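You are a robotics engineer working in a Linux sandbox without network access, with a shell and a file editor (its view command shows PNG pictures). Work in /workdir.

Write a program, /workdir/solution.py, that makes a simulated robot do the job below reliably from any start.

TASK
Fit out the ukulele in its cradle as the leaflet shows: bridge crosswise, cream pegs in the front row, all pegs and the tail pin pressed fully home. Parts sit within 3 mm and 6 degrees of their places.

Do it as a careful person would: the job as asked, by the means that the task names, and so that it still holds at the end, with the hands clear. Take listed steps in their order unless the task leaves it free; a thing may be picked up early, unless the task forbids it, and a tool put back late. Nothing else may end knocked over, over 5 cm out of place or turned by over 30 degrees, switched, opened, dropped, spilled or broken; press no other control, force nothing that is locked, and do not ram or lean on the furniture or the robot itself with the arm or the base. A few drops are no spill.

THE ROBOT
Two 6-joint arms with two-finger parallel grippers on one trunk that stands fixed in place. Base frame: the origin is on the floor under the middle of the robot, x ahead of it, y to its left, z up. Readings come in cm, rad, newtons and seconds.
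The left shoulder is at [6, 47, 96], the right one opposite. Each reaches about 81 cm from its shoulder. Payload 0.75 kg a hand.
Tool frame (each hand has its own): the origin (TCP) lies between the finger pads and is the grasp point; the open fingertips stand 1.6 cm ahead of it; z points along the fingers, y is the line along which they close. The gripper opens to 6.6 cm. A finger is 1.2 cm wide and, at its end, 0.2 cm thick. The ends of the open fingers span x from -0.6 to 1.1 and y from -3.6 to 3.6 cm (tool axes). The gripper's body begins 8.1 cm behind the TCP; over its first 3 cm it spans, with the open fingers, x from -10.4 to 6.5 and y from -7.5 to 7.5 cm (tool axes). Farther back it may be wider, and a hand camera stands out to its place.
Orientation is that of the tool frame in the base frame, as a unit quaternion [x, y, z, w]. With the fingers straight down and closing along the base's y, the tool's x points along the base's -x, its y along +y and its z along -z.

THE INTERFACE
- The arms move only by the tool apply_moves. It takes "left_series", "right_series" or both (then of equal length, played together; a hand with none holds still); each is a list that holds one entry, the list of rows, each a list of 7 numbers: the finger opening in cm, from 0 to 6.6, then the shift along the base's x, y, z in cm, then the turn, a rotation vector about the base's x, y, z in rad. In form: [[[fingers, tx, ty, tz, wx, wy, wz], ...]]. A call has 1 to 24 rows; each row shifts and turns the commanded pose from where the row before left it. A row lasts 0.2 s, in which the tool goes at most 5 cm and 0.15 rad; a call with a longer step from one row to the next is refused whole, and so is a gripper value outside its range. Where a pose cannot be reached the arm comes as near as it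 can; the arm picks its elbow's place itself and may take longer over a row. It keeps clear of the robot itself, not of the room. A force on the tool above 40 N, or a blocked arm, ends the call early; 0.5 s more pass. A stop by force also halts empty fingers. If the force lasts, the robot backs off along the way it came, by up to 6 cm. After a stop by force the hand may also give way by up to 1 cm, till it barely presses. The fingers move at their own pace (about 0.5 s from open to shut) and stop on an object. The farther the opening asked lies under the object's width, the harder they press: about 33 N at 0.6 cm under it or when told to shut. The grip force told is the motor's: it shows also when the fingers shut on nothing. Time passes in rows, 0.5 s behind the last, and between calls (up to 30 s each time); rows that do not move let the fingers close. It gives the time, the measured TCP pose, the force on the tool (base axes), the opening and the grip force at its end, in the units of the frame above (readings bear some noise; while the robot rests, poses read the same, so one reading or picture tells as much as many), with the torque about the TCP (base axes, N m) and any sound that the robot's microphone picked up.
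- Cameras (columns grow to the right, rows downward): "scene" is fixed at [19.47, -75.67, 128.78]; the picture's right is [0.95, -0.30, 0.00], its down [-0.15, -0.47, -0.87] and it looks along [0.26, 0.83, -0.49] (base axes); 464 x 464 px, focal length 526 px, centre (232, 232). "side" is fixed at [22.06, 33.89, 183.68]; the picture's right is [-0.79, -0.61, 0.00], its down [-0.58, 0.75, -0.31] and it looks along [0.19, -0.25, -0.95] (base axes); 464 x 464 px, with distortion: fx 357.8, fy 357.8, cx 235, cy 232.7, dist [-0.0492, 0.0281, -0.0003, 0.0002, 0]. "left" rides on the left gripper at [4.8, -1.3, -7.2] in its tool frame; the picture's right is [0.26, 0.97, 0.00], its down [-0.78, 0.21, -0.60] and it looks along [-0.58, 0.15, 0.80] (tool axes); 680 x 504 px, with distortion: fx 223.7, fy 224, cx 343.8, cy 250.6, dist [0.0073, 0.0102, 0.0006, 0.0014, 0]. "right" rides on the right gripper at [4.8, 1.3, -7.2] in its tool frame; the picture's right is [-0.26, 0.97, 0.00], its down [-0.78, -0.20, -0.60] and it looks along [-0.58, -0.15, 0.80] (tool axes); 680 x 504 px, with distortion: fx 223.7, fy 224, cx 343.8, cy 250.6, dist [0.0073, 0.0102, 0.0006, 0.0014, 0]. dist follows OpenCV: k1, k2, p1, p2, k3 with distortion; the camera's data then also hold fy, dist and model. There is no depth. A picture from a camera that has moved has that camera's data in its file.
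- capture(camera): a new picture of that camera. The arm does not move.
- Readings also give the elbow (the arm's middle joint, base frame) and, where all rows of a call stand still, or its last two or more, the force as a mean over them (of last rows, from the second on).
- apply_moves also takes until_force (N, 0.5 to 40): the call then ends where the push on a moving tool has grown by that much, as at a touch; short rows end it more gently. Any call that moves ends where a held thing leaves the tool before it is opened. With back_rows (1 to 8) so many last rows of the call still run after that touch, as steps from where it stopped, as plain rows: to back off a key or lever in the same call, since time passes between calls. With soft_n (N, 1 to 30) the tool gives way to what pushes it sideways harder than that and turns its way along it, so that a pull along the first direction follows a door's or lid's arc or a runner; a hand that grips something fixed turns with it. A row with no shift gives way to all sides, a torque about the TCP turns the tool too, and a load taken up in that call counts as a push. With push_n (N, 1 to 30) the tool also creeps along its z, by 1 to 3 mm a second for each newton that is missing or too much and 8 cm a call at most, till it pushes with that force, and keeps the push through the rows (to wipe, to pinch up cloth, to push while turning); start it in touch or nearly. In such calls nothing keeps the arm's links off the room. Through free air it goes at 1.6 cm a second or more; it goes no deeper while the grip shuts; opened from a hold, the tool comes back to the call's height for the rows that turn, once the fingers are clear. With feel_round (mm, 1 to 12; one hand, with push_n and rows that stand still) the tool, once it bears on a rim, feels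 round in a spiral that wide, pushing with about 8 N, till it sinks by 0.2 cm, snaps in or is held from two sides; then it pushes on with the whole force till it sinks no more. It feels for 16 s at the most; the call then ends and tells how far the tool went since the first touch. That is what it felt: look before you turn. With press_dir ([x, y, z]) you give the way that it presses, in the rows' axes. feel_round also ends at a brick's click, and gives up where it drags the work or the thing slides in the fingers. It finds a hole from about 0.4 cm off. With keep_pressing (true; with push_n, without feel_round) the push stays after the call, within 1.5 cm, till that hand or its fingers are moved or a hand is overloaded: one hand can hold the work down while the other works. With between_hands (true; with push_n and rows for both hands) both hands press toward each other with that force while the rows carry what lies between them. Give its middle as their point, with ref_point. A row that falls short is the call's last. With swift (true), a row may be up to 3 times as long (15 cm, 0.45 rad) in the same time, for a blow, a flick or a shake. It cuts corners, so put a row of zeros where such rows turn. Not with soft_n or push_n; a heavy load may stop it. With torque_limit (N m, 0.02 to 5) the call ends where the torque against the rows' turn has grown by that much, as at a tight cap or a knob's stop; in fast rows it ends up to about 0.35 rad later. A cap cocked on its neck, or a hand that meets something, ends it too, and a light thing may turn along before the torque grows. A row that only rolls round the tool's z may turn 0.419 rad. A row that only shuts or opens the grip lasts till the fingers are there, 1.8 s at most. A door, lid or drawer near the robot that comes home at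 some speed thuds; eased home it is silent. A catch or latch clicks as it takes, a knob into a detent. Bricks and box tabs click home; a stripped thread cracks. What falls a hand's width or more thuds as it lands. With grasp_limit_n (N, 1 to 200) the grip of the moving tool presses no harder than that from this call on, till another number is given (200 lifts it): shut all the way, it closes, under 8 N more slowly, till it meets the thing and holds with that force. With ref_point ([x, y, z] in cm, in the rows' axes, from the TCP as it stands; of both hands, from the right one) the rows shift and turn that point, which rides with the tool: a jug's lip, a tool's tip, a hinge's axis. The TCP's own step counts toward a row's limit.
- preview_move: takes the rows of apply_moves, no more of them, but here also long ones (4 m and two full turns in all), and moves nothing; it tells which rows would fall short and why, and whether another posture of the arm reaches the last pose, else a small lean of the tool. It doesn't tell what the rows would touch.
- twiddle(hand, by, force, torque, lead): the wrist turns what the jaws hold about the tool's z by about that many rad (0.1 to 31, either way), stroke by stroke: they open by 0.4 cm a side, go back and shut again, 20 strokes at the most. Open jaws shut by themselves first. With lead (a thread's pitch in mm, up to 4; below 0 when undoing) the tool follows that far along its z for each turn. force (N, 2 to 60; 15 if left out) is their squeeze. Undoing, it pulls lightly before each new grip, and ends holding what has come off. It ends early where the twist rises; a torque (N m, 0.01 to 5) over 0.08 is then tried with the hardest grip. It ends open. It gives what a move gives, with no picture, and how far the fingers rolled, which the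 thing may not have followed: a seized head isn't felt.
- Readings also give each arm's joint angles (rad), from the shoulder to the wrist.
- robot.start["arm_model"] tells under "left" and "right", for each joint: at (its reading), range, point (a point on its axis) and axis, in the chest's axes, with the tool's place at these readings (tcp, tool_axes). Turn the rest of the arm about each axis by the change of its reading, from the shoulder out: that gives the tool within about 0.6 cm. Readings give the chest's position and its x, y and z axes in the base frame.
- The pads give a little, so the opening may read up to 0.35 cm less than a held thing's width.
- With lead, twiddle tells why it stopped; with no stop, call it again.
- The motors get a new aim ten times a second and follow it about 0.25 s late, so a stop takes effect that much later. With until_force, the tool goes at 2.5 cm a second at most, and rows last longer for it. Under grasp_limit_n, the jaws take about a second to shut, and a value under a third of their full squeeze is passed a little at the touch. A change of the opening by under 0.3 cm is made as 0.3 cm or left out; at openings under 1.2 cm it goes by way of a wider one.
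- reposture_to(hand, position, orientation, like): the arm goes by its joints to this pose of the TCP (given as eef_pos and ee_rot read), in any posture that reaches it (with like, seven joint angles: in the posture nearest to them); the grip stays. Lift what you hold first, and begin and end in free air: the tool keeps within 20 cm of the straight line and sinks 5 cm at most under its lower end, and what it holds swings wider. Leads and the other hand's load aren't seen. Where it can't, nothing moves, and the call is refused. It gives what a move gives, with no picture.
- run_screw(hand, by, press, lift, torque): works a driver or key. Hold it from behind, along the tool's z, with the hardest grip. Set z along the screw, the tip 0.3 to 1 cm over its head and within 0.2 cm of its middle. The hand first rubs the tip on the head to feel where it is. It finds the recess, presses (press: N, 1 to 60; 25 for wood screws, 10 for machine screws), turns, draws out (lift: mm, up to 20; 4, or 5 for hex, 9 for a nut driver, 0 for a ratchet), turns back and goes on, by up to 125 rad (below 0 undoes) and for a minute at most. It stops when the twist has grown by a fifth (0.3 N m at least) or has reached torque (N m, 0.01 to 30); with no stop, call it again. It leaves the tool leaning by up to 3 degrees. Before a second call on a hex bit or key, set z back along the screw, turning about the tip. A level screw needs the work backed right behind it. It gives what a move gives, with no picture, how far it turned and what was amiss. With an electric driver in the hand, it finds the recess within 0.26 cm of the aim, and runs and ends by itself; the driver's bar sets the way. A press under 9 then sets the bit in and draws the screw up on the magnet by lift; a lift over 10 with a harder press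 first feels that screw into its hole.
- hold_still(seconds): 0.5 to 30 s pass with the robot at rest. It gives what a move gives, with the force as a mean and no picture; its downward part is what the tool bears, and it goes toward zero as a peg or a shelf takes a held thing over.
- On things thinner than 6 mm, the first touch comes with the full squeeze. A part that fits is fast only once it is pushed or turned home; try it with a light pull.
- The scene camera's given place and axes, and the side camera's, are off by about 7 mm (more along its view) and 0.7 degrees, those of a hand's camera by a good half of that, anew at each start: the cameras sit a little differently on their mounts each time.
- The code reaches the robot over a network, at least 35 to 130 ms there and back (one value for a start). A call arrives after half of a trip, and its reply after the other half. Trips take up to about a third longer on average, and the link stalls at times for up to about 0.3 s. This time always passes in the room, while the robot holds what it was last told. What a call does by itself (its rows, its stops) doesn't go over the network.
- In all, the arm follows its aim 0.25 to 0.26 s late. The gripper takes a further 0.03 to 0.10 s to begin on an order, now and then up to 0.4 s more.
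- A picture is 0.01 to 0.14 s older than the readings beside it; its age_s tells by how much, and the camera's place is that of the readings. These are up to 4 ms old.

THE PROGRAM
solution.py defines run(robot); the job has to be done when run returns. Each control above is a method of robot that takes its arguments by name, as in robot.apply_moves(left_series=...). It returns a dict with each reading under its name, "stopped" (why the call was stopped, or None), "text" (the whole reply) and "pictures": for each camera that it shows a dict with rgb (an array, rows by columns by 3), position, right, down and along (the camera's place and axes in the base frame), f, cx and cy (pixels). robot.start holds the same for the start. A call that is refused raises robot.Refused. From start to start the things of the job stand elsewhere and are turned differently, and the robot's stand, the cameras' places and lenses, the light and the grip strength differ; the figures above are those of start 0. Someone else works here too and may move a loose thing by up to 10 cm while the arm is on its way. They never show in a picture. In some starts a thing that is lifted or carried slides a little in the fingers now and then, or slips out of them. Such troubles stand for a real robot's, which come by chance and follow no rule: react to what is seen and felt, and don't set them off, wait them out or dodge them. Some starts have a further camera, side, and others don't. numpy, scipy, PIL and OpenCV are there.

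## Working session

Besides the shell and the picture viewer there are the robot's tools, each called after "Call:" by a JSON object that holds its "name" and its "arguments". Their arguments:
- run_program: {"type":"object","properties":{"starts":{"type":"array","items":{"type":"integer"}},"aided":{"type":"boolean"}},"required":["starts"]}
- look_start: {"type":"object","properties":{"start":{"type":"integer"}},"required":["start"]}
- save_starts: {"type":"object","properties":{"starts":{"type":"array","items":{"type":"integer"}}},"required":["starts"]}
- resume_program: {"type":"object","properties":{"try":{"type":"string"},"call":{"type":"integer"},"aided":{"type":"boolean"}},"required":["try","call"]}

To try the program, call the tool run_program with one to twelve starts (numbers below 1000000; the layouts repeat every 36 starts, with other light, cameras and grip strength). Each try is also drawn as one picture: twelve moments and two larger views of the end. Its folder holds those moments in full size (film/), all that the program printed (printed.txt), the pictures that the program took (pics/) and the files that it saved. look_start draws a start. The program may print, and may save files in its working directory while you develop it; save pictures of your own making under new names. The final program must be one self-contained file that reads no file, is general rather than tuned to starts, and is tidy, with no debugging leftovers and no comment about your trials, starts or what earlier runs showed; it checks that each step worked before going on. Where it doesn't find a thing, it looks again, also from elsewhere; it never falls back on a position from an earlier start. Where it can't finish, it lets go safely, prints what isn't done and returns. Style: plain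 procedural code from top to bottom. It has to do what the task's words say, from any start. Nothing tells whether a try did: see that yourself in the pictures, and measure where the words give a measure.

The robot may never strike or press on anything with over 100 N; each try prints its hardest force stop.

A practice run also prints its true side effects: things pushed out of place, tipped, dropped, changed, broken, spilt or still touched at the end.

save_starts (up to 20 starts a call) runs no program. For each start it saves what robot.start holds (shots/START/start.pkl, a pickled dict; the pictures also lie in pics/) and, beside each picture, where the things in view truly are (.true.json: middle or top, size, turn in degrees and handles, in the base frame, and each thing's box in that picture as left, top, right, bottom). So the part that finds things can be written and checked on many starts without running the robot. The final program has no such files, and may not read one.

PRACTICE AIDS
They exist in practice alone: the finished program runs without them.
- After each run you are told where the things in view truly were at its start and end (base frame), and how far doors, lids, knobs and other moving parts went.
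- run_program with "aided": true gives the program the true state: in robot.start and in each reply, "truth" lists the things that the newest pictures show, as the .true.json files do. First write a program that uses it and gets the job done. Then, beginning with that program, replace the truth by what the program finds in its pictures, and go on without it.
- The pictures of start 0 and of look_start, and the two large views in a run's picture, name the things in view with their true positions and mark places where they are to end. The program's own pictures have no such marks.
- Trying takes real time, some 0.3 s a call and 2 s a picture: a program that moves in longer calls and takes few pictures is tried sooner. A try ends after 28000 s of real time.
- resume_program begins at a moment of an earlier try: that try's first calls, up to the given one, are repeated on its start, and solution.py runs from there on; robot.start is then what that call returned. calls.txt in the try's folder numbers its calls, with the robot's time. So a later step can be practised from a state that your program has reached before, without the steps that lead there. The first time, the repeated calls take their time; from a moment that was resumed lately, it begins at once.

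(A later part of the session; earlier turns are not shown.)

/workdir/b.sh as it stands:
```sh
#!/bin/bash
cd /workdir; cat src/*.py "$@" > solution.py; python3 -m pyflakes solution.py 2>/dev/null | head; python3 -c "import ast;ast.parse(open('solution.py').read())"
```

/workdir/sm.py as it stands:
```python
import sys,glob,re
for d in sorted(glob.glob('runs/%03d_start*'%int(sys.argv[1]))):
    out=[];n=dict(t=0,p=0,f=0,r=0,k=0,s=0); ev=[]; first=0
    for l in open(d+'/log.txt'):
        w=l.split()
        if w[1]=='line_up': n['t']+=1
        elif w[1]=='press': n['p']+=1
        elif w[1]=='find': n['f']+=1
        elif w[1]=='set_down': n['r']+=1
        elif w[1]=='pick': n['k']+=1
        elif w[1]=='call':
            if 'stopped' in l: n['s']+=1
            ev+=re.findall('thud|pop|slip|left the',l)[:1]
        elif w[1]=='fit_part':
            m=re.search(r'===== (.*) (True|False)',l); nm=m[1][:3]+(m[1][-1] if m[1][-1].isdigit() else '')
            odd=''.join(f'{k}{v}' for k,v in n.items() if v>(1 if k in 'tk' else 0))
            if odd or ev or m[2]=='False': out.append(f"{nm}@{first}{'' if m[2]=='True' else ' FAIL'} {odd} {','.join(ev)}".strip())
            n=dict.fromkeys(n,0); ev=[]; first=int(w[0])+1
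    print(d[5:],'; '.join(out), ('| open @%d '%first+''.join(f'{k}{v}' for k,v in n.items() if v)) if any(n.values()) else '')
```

```bash
cd /workdir && ./b.sh dev/hooks.py && cat dev/hooks.py | head -150; mkdir -p src_ctx17a && cp src/*.py src_ctx17a/
```

```text
import pickle, time, traceback
LOG, MOVES, CLOCK, BUDGET = [], [], [0.0], dict(looks=450, wall=3600)
_look, _fit, _run = look, fit, run
OUT = open("log.txt", "w")
def fmt(a):
    return " ".join(str(np.round(x, 2).tolist() if isinstance(x, np.ndarray) else round(float(x), 2) if isinstance(x, (float, np.floating)) else x) for x in a)
def say(*a):
    OUT.write("%d " % (len(LOG) - 1) + fmt(a) + "\n"); OUT.flush()
def snapshot(world):
    return {n: place_of(t) for n, t in world["things"].items() if known(t)}
def close_log(world):
    if LOG and "after" not in LOG[-1]:
        LOG[-1]["after"] = snapshot(world); LOG[-1]["cam"] = LOG[-1].pop("view")["pose"]
        pickle.dump(LOG[-1], open("look%03d.pkl" % (len(LOG) - 1), "wb")); LOG[-1] = dict(after=0)
class Spy:
    def __init__(s, robot): s.robot, s.start, s.Refused, s.calls = robot, robot.start, robot.Refused, 0
    def __getattr__(s, name):
        def call(**k):
            r = getattr(s.robot, name)(**k); s.last = r; s.calls += 1; CLOCK[0] = r.get("time", CLOCK[0])
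            extra = {k: v for k, v in r.items() if not k.startswith(("left_", "right_", "chest")) and k not in ("text", "pictures", "time", "truth", "taken", "stops so far") and "allow a turn" not in k and v is not None}
            if extra: say("call", s.calls, name, str(extra)[:300])
            return r
        return call
def look(world, arm):
    close_log(world)
    if len(LOG) > BUDGET["looks"] or time.time() - T0 > BUDGET["wall"]: raise RuntimeError("budget")
    LOG.append(dict(fits=[], hand=arm["name"], width=arm["width"], before=snapshot(world), call=world["robot"].calls))
    view = _look(world, arm); r = world["robot"].last
    pic = dict(r["pictures"][arm["name"]]); pic["rgb"] = cv2.imencode(".png", pic["rgb"])[1]
    LOG[-1].update(picture=pic, view=view, q=arm["q"], truth=r.get("truth"))
    return view
def fit(view, form, T, cov, others=(), start=None, tries=3):
    f = _fit(view, form, T, cov, others, start, tries)
    if LOG and "fits" in LOG[-1]:
        kind = [k for k, v in KINDS.items() if v["form"] is form]
        LOG[-1]["fits"].append((kind[0] if kind else "fingers", T, cov, f))
    return f
_send, SENDS = send, []
def send(world, arm, aims, **o):
    close_log(world)
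    r = _send(world, arm, aims, **o); SENDS.append((len(LOG), arm["name"], arm["aim"], arm["q"], len(aims))); arm["force"] = np.array(world["robot"].last[arm["name"] + "_contact_force"])
    return r
def shares():
    return " ".join("%s %.2f/%d" % (k[:3], f["share"], f["count"]) for k, _, _, f in LOG[-1].get("fits", [])[-3:])
_follow = follow
def follow(world, arm, path, free=True, newtons=0):
    rec = dict(hand=arm["name"], q0=arm["q"], aim0=arm["aim"], path=np.array(path), lags=arm["lags"].copy(), free=free, newtons=newtons, look=len(LOG), astray=arm["astray"])
    r = _follow(world, arm, path, free, newtons)
    MOVES.append(dict(rec, q=arm["q"], aim=arm["aim"], ran=r, force=arm["force"], links=arm["links"]))
    return r
def where(part):
    if not known(part) or not known(part["host"]): return ["?"]
    S = seat_of(part, part["depth"]); d = twist_to(S, place_of(part)); o = radial(part["hand"], S); B = np.array([o, np.cross(UP, o), UP])
    if part["kind"] in ("nut", "saddle"): B = np.array([np.sign(S[0, 0]) * S[:3, 0], np.sign(S[1, 1]) * S[:3, 1], UP])
    return ["%+.2f %+.2f" % tuple((B @ d[:3])[:2]), "h %+.2f %+.2f" % (over_rim(part).min(), over_rim(part).max()), "r %+.1f %+.1f %+.1f" % tuple(B @ d[3:] / DEG)]
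def traced(name, tell):
    inner = globals()[name]
    def outer(world, *a, **k):
        c = world["robot"].calls; r = inner(world, *a, **k); say(name, *tell(r, world["robot"].calls - c, *a)); return r
    globals()[name] = outer
traced("see_held", lambda r, n, p: [*where(p), "F", p["hand"]["force"].round(0).astype(int), "w", p["hand"]["width"], (inv(p["hand"]["local"]) @ place_of(p))[:3, 3], shares()])
traced("see_standing", lambda r, n, a, p: [r, place_of(p)[:3, 3] if known(p) else None, shares()])
traced("line_up", lambda r, n, p, *a: [n, *where(p)])
traced("sink", lambda r, n, p, by, *a: [by, *where(p), p["hand"]["force"].round(0).astype(int)])
traced("inspect", lambda r, n, v, p: [p["name"], r, "proud", proud(p), *where(p), shares()])
traced("enter", lambda r, n, p, c: ["-----", p["name"], r, n])
traced("push_in", lambda r, n, p: [n, *where(p)])
traced("press", lambda r, n, p, f: [f])
traced("pick", lambda r, n, p, pl: [p["name"], r, pl["arm"]["name"], "cost", pl["cost"], "w", pl["width"], "tilt", np.arcsin(-(pl["goal"] @ pl["grip"])[2, 0]) / DEG, "relay" in pl])
traced("set_down", lambda r, n, p, g: [r, g[0]["pose"][:3, 3], place_of(p)[:3, 3] if known(p) else None, lean(place_of(p)) if known(p) else None, shares()])
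traced("find", lambda r, n, p: [p["name"], r, *([place_of(p)[:3, 3], lean(place_of(p))] if r else [])])
traced("survey", lambda r, n, *a: [n])
traced("fit_part", lambda r, n, p: ["=====", p["name"], r, n, "calls; now", WORLD[0]["robot"].calls, "t", CLOCK[0], "cpu", time.process_time(), "wall", time.time() - T0])
WORLD, T0, _set_up = [], time.time(), set_up
def set_up(robot):
    WORLD.append(_set_up(Spy(robot))); return WORLD[0]
def run(robot):
    try: _run(robot)
    except Exception: print(traceback.format_exc()[-500:] if "budget" not in traceback.format_exc() else "budget")
    close_log(WORLD[0]); pickle.dump(MOVES, open("moves.pkl", "wb")); pickle.dump(SENDS, open("sends.pkl", "wb"))
    print(len(LOG), "looks", WORLD[0]["robot"].calls, "calls", round(CLOCK[0]), "s; wall", round(time.time() - T0))
```

Call:
{"name": "run_program", "arguments": {"starts": [298,299,300,301,302,303,304,305,306,307,308,309]}}

```text
start 298: the program ran to its end; ended at 1341 s after 887 calls; force stops 0; side effects: none; picture: runs/046_start298/film.png
truly, at the start (base frame, cm): round soundboard middle [55.0, 38.2, 74.9], turned 159.0 degrees; cream bone saddle middle [39.0, 28.5, 75.4], turned -90.0 degrees; black string nut middle [38.4, 38.6, 74.9], turned 161.0 degrees; dark fretboard middle [38.7, -8.9, 75.2], turned -96.0 degrees; shell medallion middle [60.6, 22.3, 74.7], turned -90.0 degrees; shell medallion middle [48.5, 24.6, 74.7], turned 148.0 degrees; cream tuning peg middle [37.0, -30.5, 76.3], turned -90.0 degrees; cream tuning peg middle [37.0, -35.5, 76.3], turned -90.0 degrees; cream tuning peg middle [37.0, -40.5, 76.3], turned -90.0 degrees; cream tuning peg middle [37.0, -45.5, 76.3], turned -90.0 degrees; black tuning peg middle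 [42.5, -30.5, 76.3], turned -90.0 degrees; black tuning peg middle [42.5, -35.5, 76.3], turned -90.0 degrees; black tuning peg middle [42.5, -40.5, 76.3], turned -90.0 degrees; black tuning peg middle [42.5, -45.5, 76.3], turned -90.0 degrees; brass tail pin middle [39.7, -50.5, 76.0], turned -90.0 degrees; ukulele body middle [56.0, -10.7, 76.9], turned -90.0 degrees
truly, at the end (base frame, cm): round soundboard middle [55.9, 7.4, 78.1], turned 92.0 degrees; cream bone saddle middle [55.9, 7.5, 79.2], turned 92.0 degrees; black string nut middle [56.0, -24.3, 78.1], turned -90.0 degrees; dark fretboard middle [56.0, -13.5, 78.2], turned -90.0 degrees; shell medallion middle [53.3, -1.0, 77.9], turned -75.0 degrees; shell medallion middle [58.7, -1.0, 77.9], turned -136.0 degrees; cream tuning peg middle [53.7, -28.0, 78.4], turned 18.0 degrees; cream tuning peg middle [53.7, -31.0, 78.4], turned -80.0 degrees; cream tuning peg middle [53.7, -34.0, 78.4], turned 43.0 degrees; cream tuning peg middle [53.6, -37.0, 78.4], turned 46.0 degrees; black tuning peg middle [58.3, -28.0, 78.3], turned 14.0 degrees; black tuning peg middle [58.3, -31.0, 78.4], turned 31.0 degrees; black tuning peg middle [58.3, -34.0, 78.4], turned -90.0 degrees; black tuning peg middle [58.3, -37.0, 78.4], turned 34.0 degrees; brass tail pin middle [56.0, 15.8, 78.0], turned 31.0 degrees
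The ukulele is fitted out.
183 looks 887 calls 1341 s; wall 1548

start 299: the program ran to its end; ended at 1260 s after 782 calls; force stops 0; side effects: none; picture: runs/046_start299/film.png
truly, at the start (base frame, cm): round soundboard middle [59.8, 34.7, 74.9], turned -180.0 degrees; cream bone saddle middle [39.0, 28.5, 75.4], turned -90.0 degrees; black string nut middle [44.0, 37.9, 74.9], turned 154.0 degrees; dark fretboard middle [37.7, -9.0, 75.2], turned -90.0 degrees; shell medallion middle [37.4, 15.5, 74.7], turned -98.0 degrees; shell medallion middle [43.5, 2.1, 74.7], turned -137.0 degrees; cream tuning peg middle [37.0, -30.5, 76.3], turned -90.0 degrees; cream tuning peg middle [37.0, -35.5, 76.3], turned -90.0 degrees; cream tuning peg middle [37.0, -40.5, 76.3], turned -90.0 degrees; cream tuning peg middle [37.0, -45.5, 76.3], turned -90.0 degrees; black tuning peg middle [42.5, -30.5, 76.3], turned -90.0 degrees; black tuning peg middle [42.5, -35.5, 76.3], turned -90.0 degrees; black tuning peg middle [42.5, -40.5, 76.3], turned -90.0 degrees; black tuning peg middle [42.5, -45.5, 76.3], turned -90.0 degrees; brass tail pin middle [39.7, -50.5, 76.0], turned -90.0 degrees; ukulele body middle [56.0, -10.7, 76.9], turned -90.0 degrees
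truly, at the end (base frame, cm): round soundboard middle [56.2, 7.5, 78.1], turned -88.0 degrees; cream bone saddle middle [56.2, 7.5, 79.2], turned 92.0 degrees; black string nut middle [56.0, -24.3, 78.1], turned -90.0 degrees; dark fretboard middle [56.0, -13.5, 78.2], turned -90.0 degrees; shell medallion middle [53.4, -0.9, 77.9], turned -15.0 degrees; shell medallion middle [58.8, -0.9, 77.9], turned -80.0 degrees; cream tuning peg middle [53.6, -27.9, 78.4], turned 31.0 degrees; cream tuning peg middle [53.6, -30.9, 78.4], turned 43.0 degrees; cream tuning peg middle [53.6, -33.9, 78.4], turned -120.0 degrees; cream tuning peg middle [53.5, -36.9, 78.4], turned 45.0 degrees; black tuning peg middle [58.2, -27.9, 78.4], turned 16.0 degrees; black tuning peg middle [58.2, -30.9, 78.4], turned 32.0 degrees; black tuning peg middle [58.2, -33.9, 78.4], turned -105.0 degrees; black tuning peg middle [58.2, -37.0, 78.4], turned 31.0 degrees; brass tail pin middle [56.1, 15.9, 78.0], turned 60.0 degrees
The ukulele is fitted out.
175 looks 782 calls 1260 s; wall 1455

start 300: the program ran to its end; ended at 1366 s after 820 calls; force stops 2, the hardest at 40 N; side effects: none; picture: runs/046_start300/film.png
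truly, at the start (base frame, cm): round soundboard middle [49.8, 39.8, 74.9], turned -83.0 degrees; cream bone saddle middle [39.0, 28.5, 75.4], turned -90.0 degrees; black string nut middle [44.1, 16.9, 74.9], turned -127.0 degrees; dark fretboard middle [34.3, -8.7, 75.0], turned -90.0 degrees; shell medallion middle [33.4, 15.9, 74.7], turned -68.0 degrees; shell medallion middle [43.4, -11.3, 74.7], turned -21.0 degrees; cream tuning peg middle [37.0, -30.5, 76.3], turned -90.0 degrees; cream tuning peg middle [37.0, -35.5, 76.3], turned -90.0 degrees; cream tuning peg middle [37.0, -40.5, 76.3], turned -90.0 degrees; cream tuning peg middle [37.0, -45.5, 76.3], turned -90.0 degrees; black tuning peg middle [42.5, -30.5, 76.3], turned -90.0 degrees; black tuning peg middle [42.5, -35.5, 76.3], turned -90.0 degrees; black tuning peg middle [42.5, -40.5, 76.3], turned -90.0 degrees; black tuning peg middle [42.5, -45.5, 76.3], turned -90.0 degrees; brass tail pin middle [39.7, -50.5, 76.0], turned -90.0 degrees; ukulele body middle [56.0, -10.7, 76.9], turned -90.0 degrees
truly, at the end (base frame, cm): round soundboard middle [56.2, 7.3, 78.1], turned 91.0 degrees; cream bone saddle middle [56.2, 7.4, 79.2], turned 91.0 degrees; black string nut middle [55.9, -24.5, 78.1], turned -90.0 degrees; dark fretboard middle [56.0, -13.6, 78.2], turned -90.0 degrees; shell medallion middle [53.4, -1.1, 77.9], turned 13.0 degrees; shell medallion middle [58.9, -1.1, 77.9], turned 44.0 degrees; cream tuning peg middle [53.6, -28.1, 78.4], turned 30.0 degrees; cream tuning peg middle [53.6, -31.1, 78.5], turned 29.0 degrees; cream tuning peg middle [53.5, -34.1, 78.4], turned -107.0 degrees; cream tuning peg middle [53.6, -37.0, 78.4], turned 44.0 degrees; black tuning peg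 middle [58.2, -28.1, 78.4], turned -105.0 degrees; black tuning peg middle [58.2, -31.1, 78.4], turned 29.0 degrees; black tuning peg middle [58.1, -34.1, 78.4], turned 31.0 degrees; black tuning peg middle [58.1, -37.1, 78.5], turned -106.0 degrees; brass tail pin middle [56.2, 15.7, 78.0], turned 139.0 degrees
The ukulele is fitted out.
190 looks 820 calls 1366 s; wall 1584

start 301: the program ran to its end; ended at 1108 s after 697 calls; force stops 0; side effects: none; picture: runs/046_start301/film.png
truly, at the start (base frame, cm): round soundboard middle [66.3, 46.7, 74.9], turned -100.0 degrees; cream bone saddle middle [44.0, 43.5, 75.4], turned -90.0 degrees; black string nut middle [51.2, 43.3, 74.9], turned 60.0 degrees; dark fretboard middle [47.3, 1.9, 75.0], turned -100.0 degrees; shell medallion middle [52.2, 53.8, 74.7], turned -113.0 degrees; shell medallion middle [40.5, 21.7, 74.7], turned 61.0 degrees; cream tuning peg middle [42.0, -15.5, 76.3], turned -90.0 degrees; cream tuning peg middle [42.0, -20.5, 76.3], turned -90.0 degrees; cream tuning peg middle [42.0, -25.5, 76.3], turned -90.0 degrees; cream tuning peg middle [42.0, -30.5, 76.3], turned -90.0 degrees; black tuning peg middle [47.5, -15.5, 76.3], turned -90.0 degrees; black tuning peg middle [47.5, -20.5, 76.3], turned -90.0 degrees; black tuning peg middle [47.5, -25.5, 76.3], turned -90.0 degrees; black tuning peg middle [47.5, -30.5, 76.3], turned -90.0 degrees; brass tail pin middle [44.8, -35.5, 76.0], turned -90.0 degrees; ukulele body middle [61.0, 4.3, 76.9], turned -90.0 degrees
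truly, at the end (base frame, cm): round soundboard middle [61.2, 22.4, 78.1], turned -90.0 degrees; cream bone saddle middle [61.2, 22.3, 79.2], turned -90.0 degrees; black string nut middle [60.9, -9.4, 78.1], turned -90.0 degrees; dark fretboard middle [61.0, 1.4, 78.2], turned -90.0 degrees; shell medallion middle [58.4, 13.9, 77.9], turned -136.0 degrees; shell medallion middle [63.8, 13.9, 77.9], turned 150.0 degrees; cream tuning peg middle [58.6, -13.1, 78.4], turned -149.0 degrees; cream tuning peg middle [58.5, -16.1, 78.4], turned -138.0 degrees; cream tuning peg middle [58.5, -19.0, 78.4], turned -134.0 degrees; cream tuning peg middle [58.5, -22.1, 78.4], turned 0.0 degrees; black tuning peg middle [63.2, -13.1, 78.4], turned -45.0 degrees; black tuning peg middle [63.2, -16.1, 78.4], turned -29.0 degrees; black tuning peg middle [63.1, -19.1, 78.4], turned -122.0 degrees; black tuning peg middle [63.1, -22.1, 78.4], turned -122.0 degrees; brass tail pin middle [61.2, 30.7, 78.0], turned -139.0 degrees
The ukulele is fitted out.
170 looks 697 calls 1108 s; wall 1324

start 302: the program ran to its end; ended at 1286 s after 802 calls; force stops 0; side effects: uke medal0 on the floor; picture: runs/046_start302/film.png
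truly, at the start (base frame, cm): round soundboard middle [42.7, 40.7, 74.9], turned -29.0 degrees; cream bone saddle middle [39.0, 28.5, 75.4], turned -90.0 degrees; black string nut middle [42.1, 13.4, 74.9], turned 163.0 degrees; dark fretboard middle [40.2, -8.9, 75.2], turned -98.0 degrees; shell medallion middle [33.4, 7.7, 74.7], turned -108.0 degrees; shell medallion middle [32.5, 28.7, 74.7], turned 96.0 degrees; cream tuning peg middle [37.0, -30.5, 76.3], turned -90.0 degrees; cream tuning peg middle [37.0, -35.5, 76.3], turned -90.0 degrees; cream tuning peg middle [37.0, -40.5, 76.3], turned -90.0 degrees; cream tuning peg middle [37.0, -45.5, 76.3], turned -90.0 degrees; black tuning peg middle [42.5, -30.5, 76.3], turned -90.0 degrees; black tuning peg middle [42.5, -35.5, 76.3], turned -90.0 degrees; black tuning peg middle [42.5, -40.5, 76.3], turned -90.0 degrees; black tuning peg middle [42.5, -45.5, 76.3], turned -90.0 degrees; brass tail pin middle [39.7, -50.5, 76.0], turned -90.0 degrees; ukulele body middle [56.0, -10.7, 76.9], turned -90.0 degrees
truly, at the end (base frame, cm): round soundboard middle [56.1, 7.3, 78.1], turned -87.0 degrees; cream bone saddle middle [56.1, 7.3, 79.2], turned 93.0 degrees; black string nut middle [56.0, -24.4, 78.1], turned 90.0 degrees; dark fretboard middle [56.0, -13.6, 78.2], turned -90.0 degrees; shell medallion middle [25.3, 74.3, 1.4], turned 83.0 degrees; shell medallion middle [58.7, -1.1, 77.9], turned -15.0 degrees; cream tuning peg middle [53.6, -28.1, 78.4], turned -74.0 degrees; cream tuning peg middle [53.6, -31.1, 78.4], turned 45.0 degrees; cream tuning peg middle [53.6, -34.1, 78.4], turned 15.0 degrees; cream tuning peg middle [53.6, -37.1, 78.4], turned -60.0 degrees; black tuning peg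 middle [58.2, -28.1, 78.4], turned -89.0 degrees; black tuning peg middle [58.2, -31.1, 78.4], turned 31.0 degrees; black tuning peg middle [58.2, -34.1, 78.4], turned 44.0 degrees; black tuning peg middle [58.2, -37.1, 78.4], turned 45.0 degrees; brass tail pin middle [56.1, 15.7, 78.0], turned 43.0 degrees
Not done: medallion 2
189 looks 802 calls 1286 s; wall 1490

start 303: the program ran to its end; ended at 1043 s after 700 calls; force stops 2, the hardest at 40 N; side effects: none; picture: runs/046_start303/film.png
truly, at the start (base frame, cm): round soundboard middle [48.1, 33.4, 74.9], turned -132.0 degrees; cream bone saddle middle [34.0, 23.5, 75.4], turned -90.0 degrees; black string nut middle [32.1, 5.4, 74.9], turned 111.0 degrees; dark fretboard middle [37.9, -13.8, 74.9], turned -90.0 degrees; shell medallion middle [35.5, 0.0, 74.7], turned -25.0 degrees; shell medallion middle [55.7, 17.8, 74.7], turned -132.0 degrees; cream tuning peg middle [32.0, -35.5, 76.3], turned -90.0 degrees; cream tuning peg middle [32.0, -40.5, 76.3], turned -90.0 degrees; cream tuning peg middle [32.0, -45.5, 76.3], turned -90.0 degrees; cream tuning peg middle [32.0, -50.5, 76.3], turned -90.0 degrees; black tuning peg middle [37.5, -35.5, 76.3], turned -90.0 degrees; black tuning peg middle [37.5, -40.5, 76.3], turned -90.0 degrees; black tuning peg middle [37.5, -45.5, 76.3], turned -90.0 degrees; black tuning peg middle [37.5, -50.5, 76.3], turned -90.0 degrees; brass tail pin middle [34.7, -55.5, 76.0], turned -90.0 degrees; ukulele body middle [51.0, -15.7, 76.9], turned -90.0 degrees
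truly, at the end (base frame, cm): round soundboard middle [51.2, 2.4, 78.1], turned 90.0 degrees; cream bone saddle middle [51.3, 2.4, 79.2], turned 90.0 degrees; black string nut middle [50.9, -29.3, 78.1], turned 90.0 degrees; dark fretboard middle [51.0, -18.6, 78.2], turned -90.0 degrees; shell medallion middle [48.4, -5.9, 77.9], turned -105.0 degrees; shell medallion middle [53.8, -6.1, 77.9], turned -91.0 degrees; cream tuning peg middle [48.6, -33.0, 78.4], turned -137.0 degrees; cream tuning peg middle [48.6, -36.0, 78.4], turned -135.0 degrees; cream tuning peg middle [48.6, -39.0, 78.4], turned -121.0 degrees; cream tuning peg middle [48.6, -42.0, 78.4], turned -120.0 degrees; black tuning peg middle [53.2, -33.0, 78.4], turned 44.0 degrees; black tuning peg middle [53.2, -36.0, 78.4], turned -121.0 degrees; black tuning peg middle [53.1, -39.0, 78.4], turned -106.0 degrees; black tuning peg middle [53.1, -42.0, 78.4], turned -105.0 degrees; brass tail pin middle [51.2, 10.8, 78.0], turned -156.0 degrees
The ukulele is fitted out.
159 looks 700 calls 1043 s; wall 1306

start 304: the program ran to its end; ended at 1222 s after 755 calls; force stops 0; side effects: none; picture: runs/046_start304/film.png
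truly, at the start (base frame, cm): round soundboard middle [63.8, 42.1, 74.9], turned -91.0 degrees; cream bone saddle middle [44.0, 43.5, 75.4], turned -90.0 degrees; black string nut middle [38.6, 20.5, 74.9], turned 175.0 degrees; dark fretboard middle [42.9, 6.1, 75.2], turned -94.0 degrees; shell medallion middle [49.3, 15.1, 74.7], turned 93.0 degrees; shell medallion middle [43.5, 24.3, 74.7], turned -150.0 degrees; cream tuning peg middle [42.0, -15.5, 76.3], turned -90.0 degrees; cream tuning peg middle [42.0, -20.5, 76.3], turned -90.0 degrees; cream tuning peg middle [42.0, -25.5, 76.3], turned -90.0 degrees; cream tuning peg middle [42.0, -30.5, 76.3], turned -90.0 degrees; black tuning peg middle [47.5, -15.5, 76.3], turned -90.0 degrees; black tuning peg middle [47.5, -20.5, 76.3], turned -90.0 degrees; black tuning peg middle [47.5, -25.5, 76.3], turned -90.0 degrees; black tuning peg middle [47.5, -30.5, 76.3], turned -90.0 degrees; brass tail pin middle [44.7, -35.5, 76.0], turned -90.0 degrees; ukulele body middle [61.0, 4.3, 76.9], turned -90.0 degrees
truly, at the end (base frame, cm): round soundboard middle [61.0, 22.5, 78.1], turned -90.0 degrees; cream bone saddle middle [61.0, 22.5, 79.2], turned -90.0 degrees; black string nut middle [61.0, -9.3, 78.1], turned 90.0 degrees; dark fretboard middle [60.9, 1.4, 78.2], turned -90.0 degrees; shell medallion middle [58.3, 13.9, 77.9], turned 151.0 degrees; shell medallion middle [63.7, 14.0, 77.9], turned -75.0 degrees; cream tuning peg middle [58.7, -13.0, 78.4], turned -151.0 degrees; cream tuning peg middle [58.7, -16.0, 78.4], turned -58.0 degrees; cream tuning peg middle [58.6, -19.0, 78.4], turned -29.0 degrees; cream tuning peg middle [58.7, -22.0, 78.4], turned -15.0 degrees; black tuning peg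 middle [63.2, -13.0, 78.5], turned -43.0 degrees; black tuning peg middle [63.2, -16.0, 78.4], turned -29.0 degrees; black tuning peg middle [63.3, -19.0, 78.4], turned -120.0 degrees; black tuning peg middle [63.2, -22.0, 78.4], turned -120.0 degrees; brass tail pin middle [61.0, 30.8, 78.0], turned 31.0 degrees
The ukulele is fitted out.
171 looks 755 calls 1222 s; wall 1475

start 305: the program ran to its end; ended at 1133 s after 739 calls; force stops 0; side effects: none; picture: runs/046_start305/film.png
truly, at the start (base frame, cm): round soundboard middle [63.8, 37.8, 74.9], turned 22.0 degrees; cream bone saddle middle [39.0, 28.5, 75.4], turned -90.0 degrees; black string nut middle [44.9, 17.2, 74.9], turned -156.0 degrees; dark fretboard middle [37.8, -3.9, 75.1], turned -86.0 degrees; shell medallion middle [44.2, 39.1, 74.7], turned -13.0 degrees; shell medallion middle [44.0, -6.0, 74.7], turned 60.0 degrees; cream tuning peg middle [37.0, -30.5, 76.3], turned -90.0 degrees; cream tuning peg middle [37.0, -35.5, 76.3], turned -90.0 degrees; cream tuning peg middle [37.0, -40.5, 76.3], turned -90.0 degrees; cream tuning peg middle [37.0, -45.5, 76.3], turned -90.0 degrees; black tuning peg middle [42.5, -30.5, 76.3], turned -90.0 degrees; black tuning peg middle [42.5, -35.5, 76.3], turned -90.0 degrees; black tuning peg middle [42.5, -40.5, 76.3], turned -90.0 degrees; black tuning peg middle [42.5, -45.5, 76.3], turned -90.0 degrees; brass tail pin middle [39.7, -50.5, 76.0], turned -90.0 degrees; ukulele body middle [56.0, -10.7, 76.9], turned -90.0 degrees
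truly, at the end (base frame, cm): round soundboard middle [55.9, 7.4, 78.1], turned 90.0 degrees; cream bone saddle middle [55.9, 7.4, 79.2], turned 90.0 degrees; black string nut middle [56.1, -24.3, 78.1], turned 90.0 degrees; dark fretboard middle [56.0, -13.6, 78.2], turned -90.0 degrees; shell medallion middle [53.3, -1.1, 77.9], turned -121.0 degrees; shell medallion middle [58.7, -1.0, 77.9], turned 133.0 degrees; cream tuning peg middle [53.8, -28.0, 78.4], turned 30.0 degrees; cream tuning peg middle [53.8, -31.0, 78.4], turned -124.0 degrees; cream tuning peg middle [53.9, -34.0, 78.4], turned -120.0 degrees; cream tuning peg middle [53.9, -37.0, 78.4], turned 46.0 degrees; black tuning peg middle [58.4, -28.0, 78.4], turned -105.0 degrees; black tuning peg middle [58.4, -31.0, 78.4], turned -105.0 degrees; black tuning peg middle [58.5, -34.0, 78.3], turned -105.0 degrees; black tuning peg middle [58.5, -37.0, 78.4], turned -89.0 degrees; brass tail pin middle [55.8, 15.8, 78.0], turned 151.0 degrees
The ukulele is fitted out.
170 looks 739 calls 1133 s; wall 1330

start 306: the program ran to its end; ended at 1281 s after 806 calls; force stops 0; side effects: none; picture: runs/046_start306/film.png
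truly, at the start (base frame, cm): round soundboard middle [65.8, 28.6, 74.9], turned -107.0 degrees; cream bone saddle middle [39.0, 28.5, 75.4], turned -90.0 degrees; black string nut middle [46.7, 23.1, 74.9], turned 160.0 degrees; dark fretboard middle [38.4, -13.1, 75.1], turned -88.0 degrees; shell medallion middle [41.1, 11.7, 74.7], turned 62.0 degrees; shell medallion middle [39.5, 38.0, 74.7], turned 94.0 degrees; cream tuning peg middle [37.0, -30.5, 76.3], turned -90.0 degrees; cream tuning peg middle [37.0, -35.5, 76.3], turned -90.0 degrees; cream tuning peg middle [37.0, -40.5, 76.3], turned -90.0 degrees; cream tuning peg middle [37.0, -45.5, 76.3], turned -90.0 degrees; black tuning peg middle [42.5, -30.5, 76.3], turned -90.0 degrees; black tuning peg middle [42.5, -35.5, 76.3], turned -90.0 degrees; black tuning peg middle [42.5, -40.5, 76.3], turned -90.0 degrees; black tuning peg middle [42.5, -45.5, 76.3], turned -90.0 degrees; brass tail pin middle [39.7, -50.5, 76.0], turned -90.0 degrees; ukulele body middle [56.0, -10.7, 76.9], turned -90.0 degrees
truly, at the end (base frame, cm): round soundboard middle [56.2, 7.4, 78.1], turned -87.0 degrees; cream bone saddle middle [56.3, 7.4, 79.2], turned 93.0 degrees; black string nut middle [55.9, -24.4, 78.1], turned 90.0 degrees; dark fretboard middle [56.0, -13.7, 78.2], turned -90.0 degrees; shell medallion middle [58.9, -1.0, 77.9], turned 31.0 degrees; shell medallion middle [53.4, -1.0, 77.9], turned -13.0 degrees; cream tuning peg middle [53.6, -28.0, 78.4], turned -136.0 degrees; cream tuning peg middle [53.6, -31.0, 78.4], turned -108.0 degrees; cream tuning peg middle [53.5, -34.0, 78.4], turned -106.0 degrees; cream tuning peg middle [53.5, -37.0, 78.4], turned -124.0 degrees; black tuning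 peg middle [58.2, -28.1, 78.4], turned 151.0 degrees; black tuning peg middle [58.2, -31.1, 78.4], turned 175.0 degrees; black tuning peg middle [58.1, -34.0, 78.4], turned -121.0 degrees; black tuning peg middle [58.1, -37.1, 78.4], turned -106.0 degrees; brass tail pin middle [56.2, 15.8, 78.0], turned -79.0 degrees
The ukulele is fitted out.
194 looks 806 calls 1281 s; wall 1553

start 307: the program ran to its end; ended at 1121 s after 697 calls; force stops 0; side effects: none; picture: runs/046_start307/film.png
truly, at the start (base frame, cm): round soundboard middle [69.0, 31.6, 74.9], turned -84.0 degrees; cream bone saddle middle [39.0, 28.5, 75.4], turned -90.0 degrees; black string nut middle [48.4, 19.9, 74.9], turned 90.0 degrees; dark fretboard middle [39.2, -8.3, 75.2], turned -67.0 degrees; shell medallion middle [38.5, 11.8, 74.7], turned -110.0 degrees; shell medallion middle [36.4, 5.8, 74.7], turned -59.0 degrees; cream tuning peg middle [37.0, -30.5, 76.3], turned -90.0 degrees; cream tuning peg middle [37.0, -35.5, 76.3], turned -90.0 degrees; cream tuning peg middle [37.0, -40.5, 76.3], turned -90.0 degrees; cream tuning peg middle [37.0, -45.5, 76.3], turned -90.0 degrees; black tuning peg middle [42.5, -30.5, 76.3], turned -90.0 degrees; black tuning peg middle [42.5, -35.5, 76.3], turned -90.0 degrees; black tuning peg middle [42.5, -40.5, 76.3], turned -90.0 degrees; black tuning peg middle [42.5, -45.5, 76.3], turned -90.0 degrees; brass tail pin middle [39.7, -50.5, 76.0], turned -90.0 degrees; ukulele body middle [56.0, -10.7, 76.9], turned -90.0 degrees
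truly, at the end (base frame, cm): round soundboard middle [55.9, 7.5, 78.1], turned -91.0 degrees; cream bone saddle middle [55.9, 7.5, 79.2], turned 89.0 degrees; black string nut middle [56.0, -24.3, 78.1], turned -90.0 degrees; dark fretboard middle [56.0, -13.5, 78.2], turned -90.0 degrees; shell medallion middle [58.6, -0.9, 77.9], turned -149.0 degrees; shell medallion middle [53.2, -0.9, 77.9], turned -15.0 degrees; cream tuning peg middle [53.7, -27.9, 78.4], turned 30.0 degrees; cream tuning peg middle [53.7, -31.0, 78.4], turned 43.0 degrees; cream tuning peg middle [53.7, -34.0, 78.4], turned 45.0 degrees; cream tuning peg middle [53.8, -36.9, 78.4], turned 46.0 degrees; black tuning peg middle [58.3, -27.9, 78.3], turned 30.0 degrees; black tuning peg middle [58.3, -30.9, 78.4], turned 32.0 degrees; black tuning peg middle [58.3, -33.9, 78.5], turned 46.0 degrees; black tuning peg middle [58.3, -36.9, 78.4], turned -105.0 degrees; brass tail pin middle [55.8, 15.9, 78.0], turned 65.0 degrees
The ukulele is fitted out.
170 looks 697 calls 1121 s; wall 1340

start 308: the program ran to its end; ended at 1177 s after 708 calls; force stops 0; side effects: none; picture: runs/046_start308/film.png
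truly, at the start (base frame, cm): round soundboard middle [60.9, 35.9, 74.9], turned 22.0 degrees; cream bone saddle middle [39.0, 28.5, 75.4], turned -90.0 degrees; black string nut middle [46.2, 28.3, 74.9], turned 29.0 degrees; dark fretboard middle [40.0, -8.9, 75.2], turned -111.0 degrees; shell medallion middle [39.7, 10.2, 74.7], turned -74.0 degrees; shell medallion middle [43.2, 15.4, 74.7], turned 93.0 degrees; cream tuning peg middle [37.0, -30.5, 76.3], turned -90.0 degrees; cream tuning peg middle [37.0, -35.5, 76.3], turned -90.0 degrees; cream tuning peg middle [37.0, -40.5, 76.3], turned -90.0 degrees; cream tuning peg middle [37.0, -45.5, 76.3], turned -90.0 degrees; black tuning peg middle [42.5, -30.5, 76.3], turned -90.0 degrees; black tuning peg middle [42.5, -35.5, 76.3], turned -90.0 degrees; black tuning peg middle [42.5, -40.5, 76.3], turned -90.0 degrees; black tuning peg middle [42.5, -45.5, 76.3], turned -90.0 degrees; brass tail pin middle [39.7, -50.5, 76.0], turned -90.0 degrees; ukulele body middle [56.0, -10.7, 76.9], turned -90.0 degrees
truly, at the end (base frame, cm): round soundboard middle [56.2, 7.3, 78.1], turned 90.0 degrees; cream bone saddle middle [56.2, 7.3, 79.2], turned 90.0 degrees; black string nut middle [55.9, -24.4, 78.1], turned -91.0 degrees; dark fretboard middle [56.0, -13.7, 78.2], turned -90.0 degrees; shell medallion middle [53.5, -1.1, 77.9], turned -76.0 degrees; shell medallion middle [58.8, -1.2, 77.9], turned -5.0 degrees; cream tuning peg middle [53.6, -28.1, 78.4], turned -1.0 degrees; cream tuning peg middle [53.6, -31.1, 78.4], turned 2.0 degrees; cream tuning peg middle [53.5, -34.1, 78.4], turned -136.0 degrees; cream tuning peg middle [53.5, -37.1, 78.4], turned 30.0 degrees; black tuning peg middle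 [58.2, -28.1, 78.4], turned -15.0 degrees; black tuning peg middle [58.2, -31.1, 78.3], turned -1.0 degrees; black tuning peg middle [58.1, -34.1, 78.4], turned 15.0 degrees; black tuning peg middle [58.1, -37.1, 78.4], turned 14.0 degrees; brass tail pin middle [56.2, 15.7, 78.0], turned -140.0 degrees
The ukulele is fitted out.
174 looks 708 calls 1177 s; wall 1418

start 309: the program ran to its end; ended at 1558 s after 1101 calls; force stops 0; side effects: none; picture: runs/046_start309/film.png
truly, at the start (base frame, cm): round soundboard middle [58.4, 32.6, 74.9], turned 178.0 degrees; cream bone saddle middle [39.0, 28.5, 75.4], turned -90.0 degrees; black string nut middle [41.8, 9.6, 74.9], turned 49.0 degrees; dark fretboard middle [41.6, -12.4, 75.0], turned -94.0 degrees; shell medallion middle [33.1, -5.6, 74.7], turned -31.0 degrees; shell medallion middle [36.6, 16.0, 74.7], turned 161.0 degrees; cream tuning peg middle [37.0, -30.5, 76.3], turned -90.0 degrees; cream tuning peg middle [37.0, -35.5, 76.3], turned -90.0 degrees; cream tuning peg middle [37.0, -40.5, 76.3], turned -90.0 degrees; cream tuning peg middle [37.0, -45.5, 76.3], turned -90.0 degrees; black tuning peg middle [42.5, -30.5, 76.3], turned -90.0 degrees; black tuning peg middle [42.5, -35.5, 76.3], turned -90.0 degrees; black tuning peg middle [42.5, -40.5, 76.3], turned -90.0 degrees; black tuning peg middle [42.5, -45.5, 76.3], turned -90.0 degrees; brass tail pin middle [39.7, -50.5, 76.0], turned -90.0 degrees; ukulele body middle [56.0, -10.7, 76.9], turned -90.0 degrees
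truly, at the end (base frame, cm): round soundboard middle [56.2, 7.5, 78.1], turned -88.0 degrees; cream bone saddle middle [56.1, 7.4, 79.2], turned 92.0 degrees; black string nut middle [56.0, -24.4, 78.1], turned 90.0 degrees; dark fretboard middle [56.0, -13.6, 78.2], turned -90.0 degrees; shell medallion middle [58.9, -1.0, 77.9], turned -167.0 degrees; shell medallion middle [53.5, -1.1, 77.9], turned 90.0 degrees; cream tuning peg middle [53.6, -28.0, 78.4], turned 12.0 degrees; cream tuning peg middle [53.6, -31.0, 78.4], turned -107.0 degrees; cream tuning peg middle [53.6, -34.0, 78.4], turned -115.0 degrees; cream tuning peg middle [53.5, -37.1, 78.4], turned 43.0 degrees; black tuning peg middle [58.2, -28.1, 78.4], turned -87.0 degrees; black tuning peg middle [58.2, -31.1, 78.4], turned 29.0 degrees; black tuning peg middle [58.2, -34.1, 78.4], turned -91.0 degrees; black tuning peg middle [58.1, -37.1, 78.4], turned 28.0 degrees; brass tail pin middle [56.2, 15.7, 78.0], turned -124.0 degrees
The ukulele is fitted out.
218 looks 1101 calls 1558 s; wall 1912
```

```bash
cd /workdir && python3 sm.py 46; grep -v sink runs/046_start302/log.txt | grep -n -A45 "===== tail pin" | cut -c1-220 | head -90
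```

```text
046_start298 sou@0 t3; fre@18 t2; nut@28 t7r1k2; tai@65 p1r1k2; bla1@103 p1; cre1@143 p1 
046_start299 nut@23 r1k2; sad@39 t2; tai@50 t3r1k2; med1@70 t3r1k2; cre2@144 p1 
046_start300 fre@14 t2; nut@24 t2r1k2; tai@51 p1r2k4; med2@89 f1k2; bla3@126 p1s1; cre1@148 p1; cre3@170 s1; cre4@179 t2 
046_start301 fre@14 t2; nut@24 r1k2; tai@49 p1r1k2; med2@79 f1k2; bla3@108 p1; cre1@130 p1 
046_start302 fre@16 t2; sad@35 t4; tai@50 r1k2; med1@66 t2f1k2 thud; med2@80 FAIL f1; cre1@145 p1; cre4@176 p1 
046_start303 nut@24 t2; sad@35 f1; tai@49 p1; med1@64 t4s2 
046_start304 nut@22 t3r1k2; tai@51 p1r1k2; bla4@116 t2; cre2@136 p1; cre3@149 p1 
046_start305 sou@0 t2; nut@24 r1k2; tai@49 r1k2; med1@65 t2; bla1@83 p1; bla3@104 p1; cre1@126 p1; cre2@139 p1 
046_start306 nut@24 r1k2; sad@40 t3; tai@53 p1r1k2; med2@83 f1; bla1@94 p1; bla2@107 p1; bla3@120 p1; cre1@142 p1; cre2@155 p1; cre3@168 p1; cre4@181 p1 
046_start307 nut@22 r1k2; tai@47 p1r1k2; bla1@85 t2p1; cre2@135 p1; cre3@148 p1 
046_start308 nut@22 t2r1k2; tai@49 p1r1k2; bla2@95 p1; cre1@126 p1; cre2@139 p1; cre4@161 p1 
046_start309 nut@22 t12r1k2; sad@66 t2; tai@77 p1r1k2; med1@99 t2r1k2; bla3@143 p1; cre1@165 p1; cre2@178 p1; cre3@191 p1; cre4@204 p1 
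89:65 fit_part ===== tail pin True 66 calls; now 334 t 518.1 cpu 62.8 wall 592.76
90-66 see_standing True [33.9, 7.38, 73.99] uku 0.00/0 med 0.77/141 med 0.77/141
91-67 see_standing True [33.9, 7.38, 73.99] uku 0.00/0 med 0.70/132 med 0.70/132
92-67 call 349 apply_moves {'heard': 'thud, thud'}
93-67 see_held -13.52 +23.07 h -0.77 -0.76 r -0.1 -0.1 +0.0 F [12, 14, -9] w 0.0 [1.15, -0.0, 2.0] 
94-67 pick medallion 1 False right cost 2.4 w 2.8 tilt 38.94 False
95-69 find medallion 1 True [33.38, 28.62, 73.99] 0.03
96-70 see_standing True [33.4, 28.6, 73.99] uku 0.00/0 med 0.86/151 med 0.86/151
97-71 see_standing True [33.4, 28.6, 73.99] uku 0.00/0 med 0.79/142 med 0.79/142
98-72 see_held -39.62 +5.16 h -1.27 -1.11 r +3.3 +0.6 +0.0 F [7, -10, -11] w 2.64 [1.05, -0.02, 2.12] uku 0.00/0 med 0.58/80 med 0.78/85
99-72 pick medallion 1 True left cost 6.14 w 2.8 tilt 43.98 False
100-73 see_held -0.22 -0.24 h +6.03 +6.33 r +3.4 +5.1 +0.1 F [-20, 19, 2] w 2.64 [1.04, -0.01, 2.15] uku 0.96/491 med 0.84/88
101-74 see_held -0.11 +0.04 h +1.31 +1.62 r +0.0 +6.4 -0.0 F [4, -4, 4] w 2.64 [1.04, 0.0, 2.15] uku 0.93/589 med 0.86/81
102-75 see_held -0.06 -0.04 h +0.97 +1.28 r -0.1 +6.4 -0.0 F [8, -7, -8] w 2.64 [1.04, 0.0, 2.14] uku 0.95/542 med 0.79/81 med 0.77/80
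103-75 line_up 5 -0.06 -0.04 h +0.97 +1.28 r -0.1 +6.4 -0.0
104-76 see_held +0.20 +0.03 h -0.31 -0.06 r +0.2 +5.2 -0.0 F [-8, 10, 6] w 2.64 [1.04, 0.0, 2.14] uku 0.97/635 med 0.53/62 med 0.61/61
105-77 see_held -0.08 +0.01 h +0.80 +1.09 r +0.1 +5.9 -0.0 F [5, -3, 4] w 2.64 [1.05, 0.01, 2.14] uku 0.95/644 med 0.74/78 med 0.73/70
106-77 line_up 4 -0.08 +0.01 h +0.80 +1.09 r +0.1 +5.9 -0.0
107-78 see_held +0.12 +0.01 h -0.55 -0.44 r +0.3 +2.4 +0.0 F [7, -5, 3] w 2.64 [1.11, 0.01, 2.2] uku 0.96/615 med 0.37/47 med 0.49/52
108-78 push_in 3 +0.06 +0.06 h -0.57 -0.46 r +0.3 +2.4 +0.0
109-78 enter ----- medallion 1 True 49
110-79 inspect medallion 1 True proud 0.14 -0.01 -0.00 h -0.52 -0.46 r +0.1 -1.3 -0.0 uku 0.92/533 med 0.94/131
111-79 fit_part ===== medallion 1 True 93 calls; now 427 t 666.0 cpu 74.5 wall 737.38
112-89 survey 23
113-99 survey 25
114-109 survey 26
115-109 find medallion 2 False
116-109 fit_part ===== medallion 2 False 74 calls; now 501 t 839.3 cpu 104.38 wall 896.14
117-110 see_standing True [42.76, -30.77, 74.34] cre 0.80/43 cre 0.82/36 bla 0.80/36
118-111 see_standing True [42.76, -30.78, 74.34] cre 0.71/40 cre 0.62/33 bla 0.84/48
119-112 see_held -15.63 +2.88 h -0.50 -0.49 r -0.7 -0.3 -0.0 F [-2, 0, -10] w 1.44 [0.76, -0.02, 4.24] uku 0.84/113 bla 0.85/34
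120-112 pick black peg 1 True right cost 0.03 w 1.6 tilt 9.99 False
121-113 see_held -0.20 -0.15 h +5.61 +5.63 r -1.4 +0.8 +0.0 F [-23, -8, -2] w 1.44 [0.75, -0.02, 4.23] uku 0.90/249 bla 0.89/38
122-114 see_held +0.08 +0.04 h +1.63 +1.63 r +0.1 -0.2 +0.0 F [2, 1, 5] w 1.44 [0.75, -0.02, 4.24] uku 0.92/287 bla 0.88/35
123-115 see_held +0.20 +0.05 h +0.81 +0.81 r +0.0 -0.1 +0.0 F [-14, -5, 4] w 1.44 [0.75, -0.02, 4.24] uku 0.86/250 bla 0.85/35
124-115 line_up 2 +0.20 +0.05 h +0.81 +0.81 r +0.0 -0.1 +0.0
125-116 see_held -0.00 -0.00 h -0.38 -0.37 r +0.1 +0.7 +0.0 F [-8, -2, 5] w 1.44 [0.74, -0.02, 4.25] uku 0.85/270 bla 0.87/34
126-117 see_held +0.01 -0.00 h -1.17 -1.16 r +0.0 -0.4 +0.0 F [6, 2, 0] w 1.44 [0.73, -0.02, 4.25] uku 0.88/253 bla 0.88/38
127-117 call 530 apply_moves {'heard': 'snap'}
128-117 push_in 5 +0.00 +0.06 h -1.35 -1.35 r -0.1 +0.1 +0.0
129-117 enter ----- black peg 1 True 18
130-118 inspect black peg 1 True proud 0.04 -0.00 +0.00 h -1.32 -1.31 r -0.6 -0.4 -0.0 uku 0.90/222 bla 0.80/40
131-118 fit_part ===== black peg 1 True 34 calls; now 535 t 884.2 cpu 108.21 wall 957.64
132-119 see_standing True [42.75, -35.71, 74.37] cre 0.78/39 cre 0.79/30 bla 0.83/38
133-120 see_standing True [42.75, -35.7, 74.37] cre 0.73/45 cre 0.72/28 bla 0.78/45
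134-121 see_held -16.41 +0.22 h -0.35 -0.35 r -0.7 -0.3 -0.0 F [-2, -1, -10] w 1.44 [0.85, -0.0, 4.21] uku 0.89/123 bla 0.84/32
```

```bash
cd /workdir && for s in 300 301 306; do echo == $s; grep -v sink runs/046_start$s/log.txt | grep -A9 "===== medallion 1" | cut -c1-200; done; sed -n 338,353p runs/046_start302/calls.txt | cut -c1-250; cat lv.py | head -40; grep -n "medallion" -A6 src/35_things.py | head -40
```

```text
== 300
88 fit_part ===== medallion 1 True 41 calls; now 429 t 762.4 cpu 104.39 wall 825.16
89 see_standing False None med 0.00/0 med 0.08/5 med 0.13/5
89 pick medallion 2 False right cost 0.51 w 2.8 tilt 24.07 False
99 survey 13
99 survey 0
99 survey 0
99 find medallion 2 True [33.58, 15.83, 74.11] 0.0
100 see_standing True [33.51, 16.03, 74.11] uku 0.49/34 med 0.84/129 med 0.84/129
101 see_standing True [33.5, 16.02, 74.11] uku 0.00/0 med 0.84/133 med 0.84/133
102 see_held -26.50 -2.17 h -1.19 -1.13 r -0.0 +1.2 -0.0 F [11, -8, -11] w 2.63 [0.93, -0.01, 2.09] uku 0.00/0 med 0.76/120 med 0.76/116
== 301
78 fit_part ===== medallion 1 True 33 calls; now 349 t 588.3 cpu 59.41 wall 634.76
79 see_standing True [52.27, 53.65, 74.07] uku 0.00/0 med 0.88/129 med 0.88/129
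80 see_standing True [52.27, 53.65, 74.07] uku 0.00/0 med 0.88/135 med 0.88/135
80 see_held -26.49 +30.39 h -1.00 -1.00 r -0.0 -0.1 -0.0 F [2, -1, -7] w 0.0 [0.89, 0.0, 2.39] 
80 pick medallion 2 False left cost 0.24 w 2.8 tilt 18.96 False
81 find medallion 2 True [53.52, 55.57, 74.06] 0.0
82 see_standing True [53.61, 55.52, 74.06] uku 0.00/0 med 0.88/128 med 0.88/128
83 see_standing True [53.67, 55.51, 74.06] uku 0.00/0 med 0.89/139 med 0.89/139
84 see_held -26.25 +32.71 h -0.99 -0.95 r -0.9 -0.3 -0.0 F [3, 0, -8] w 2.62 [0.88, -0.02, 2.45] uku 0.00/0 uku 0.00/0 med 0.89/137
84 pick medallion 2 True left cost 0.24 w 2.8 tilt 18.95 False
== 306
82 fit_part ===== medallion 1 True 35 calls; now 384 t 658.3 cpu 76.38 wall 732.03
85 survey 9
85 survey 0
85 survey 0
85 find medallion 2 True [38.97, 38.48, 74.04] 0.0
86 see_standing True [38.99, 38.47, 74.04] uku 0.00/0 med 0.84/126 med 0.84/126
87 see_standing True [38.99, 38.47, 74.04] uku 0.00/0 med 0.74/119 med 0.74/119
88 see_held -37.68 +17.38 h -1.08 -1.06 r -0.5 +0.1 +0.0 F [9, -8, -10] w 2.64 [0.8, -0.01, 2.19] uku 0.00/0 med 0.71/114 med 0.83/127
88 pick medallion 2 True left cost 1.37 w 2.8 tilt 29.0 False
89 see_held -0.50 -0.12 h +5.67 +5.97 r +1.5 +6.0 +0.1 F [-21, 22, 0] w 2.64 [0.79, -0.02, 2.22] uku 0.97/493 med 0.68/109 med 0.78/115
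338 533.4 s apply_moves
339 536.6 s apply_moves
340 536.7 s capture
341 538.8 s apply_moves
342 538.8 s capture
343 541.2 s apply_moves
344 542.6 s apply_moves
345 544.0 s apply_moves
346 545.4 s apply_moves
347 546.7 s apply_moves
348 548.1 s apply_moves
349 549.7 s apply_moves
350 551.9 s apply_moves
351 554.0 s apply_moves
352 555.6 s apply_moves
353 561.1 s apply_moves
"""lv.py RUN looks... [r=radius px] [c=thing to centre on] [raw] [full]"""
from eng import *
def load(run,k):
    d=pickle.load(open(glob.glob(f'/workdir/runs/{int(run):03d}_*/look{k:03d}.pkl')[0] if '_' not in str(run) else f'/workdir/runs/{run}/look{k:03d}.pkl','rb'))
    d['picture']['rgb']=cv2.imdecode(d['picture']['rgb'],1); v=read_picture(d['picture']); v['pose']=d['cam']; v['fingers']=fingers_shape(d['width']); return d,v
def kind(n): return n if n in KINDS else n[:-2]
def placed(d,key='after'): return [(KINDS[kind(n)]['form'],T) for n,T in d[key].items() if kind(n) in KINDS]
if __name__=='__main__':
    o=dict(a.split('=') for a in sys.argv[2:] if '=' in a); ims=[]; ks=[int(a) for a in sys.argv[2:] if a.isdigit()]
    for k in ks:
        d,v=load(sys.argv[1],k); A=d['after'][d['hand']]; r=int(o.get('r',45)); sc=1 if 'full' in sys.argv else max(2,int(240/r))
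        im=draw(v,[] if 'raw' in sys.argv else placed(d)+[(v['fingers'],A)],sc=sc,gamma=float(o.get('g',0.8)))
        P={**d['before'],**d['after']}[o['c'].replace('_',' ')][:3,3] if 'c' in o else carry(A,[0.6,0,3])
        ims.append(im[::-1,::-1] if 'full' in sys.argv else cropat(v,im,P,r,sc,int(o.get('s',380))))
    mont(ims,int(o.get('n',3 if 'full' in sys.argv else 5)),'/workdir/v/a.png',0.85 if 'full' in sys.argv else 1,ks)
56:def medallion_shape():
57-    angles = np.arange(7, 18) * np.pi / 6
58-    petal = np.c_[0.72 + 0.45 * np.cos(angles), 0.26 * np.sin(angles)]
59-    return shape([prism(circle(0.9), 1.3, 1.401, "petal", 0), lathe([(1.4, 0), (1.4, 1.2), (1.23, 1.4)], "shell", 0.5)],
60-                 [marks(petal @ about(2, k * np.pi / 3)[:2, :2], 1.4, 0.5, "petal", closed=False) for k in range(6)])
61-
62-
--
138:    "medallion": dict(LOOSE_FIT, form=medallion_shape(), lies=[(0, 60), (90, 360), (180, 15)], alike=15, foot=at_height(circle(1.4), 0),
139-                      cants=[(6, 6)], lead=(0.25, 0.25), home=0.42, rights=30, pinches=across("x", 2.8, [0.85])),
140-    "tail pin": dict(PUSH_FIT, form=pin_shape(), pinches=across("x", 1.8, [2.2]), holds=[np.array([0, -40, 0])]),
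141-    "cream peg": dict(PUSH_FIT, form=peg_shape("cream"), pinches=across("x", 1.6, [2.75])),
142-    "black peg": dict(PUSH_FIT, form=peg_shape("ebony"), pinches=across("x", 1.6, [2.75])),
143-}
144-
```

```bash
cd /workdir && rm -f v/a.png; python3 lv.py 046_start302 66 67 2>&1 | tail -3; ls v/a.png
```

```text
v/a.png
```

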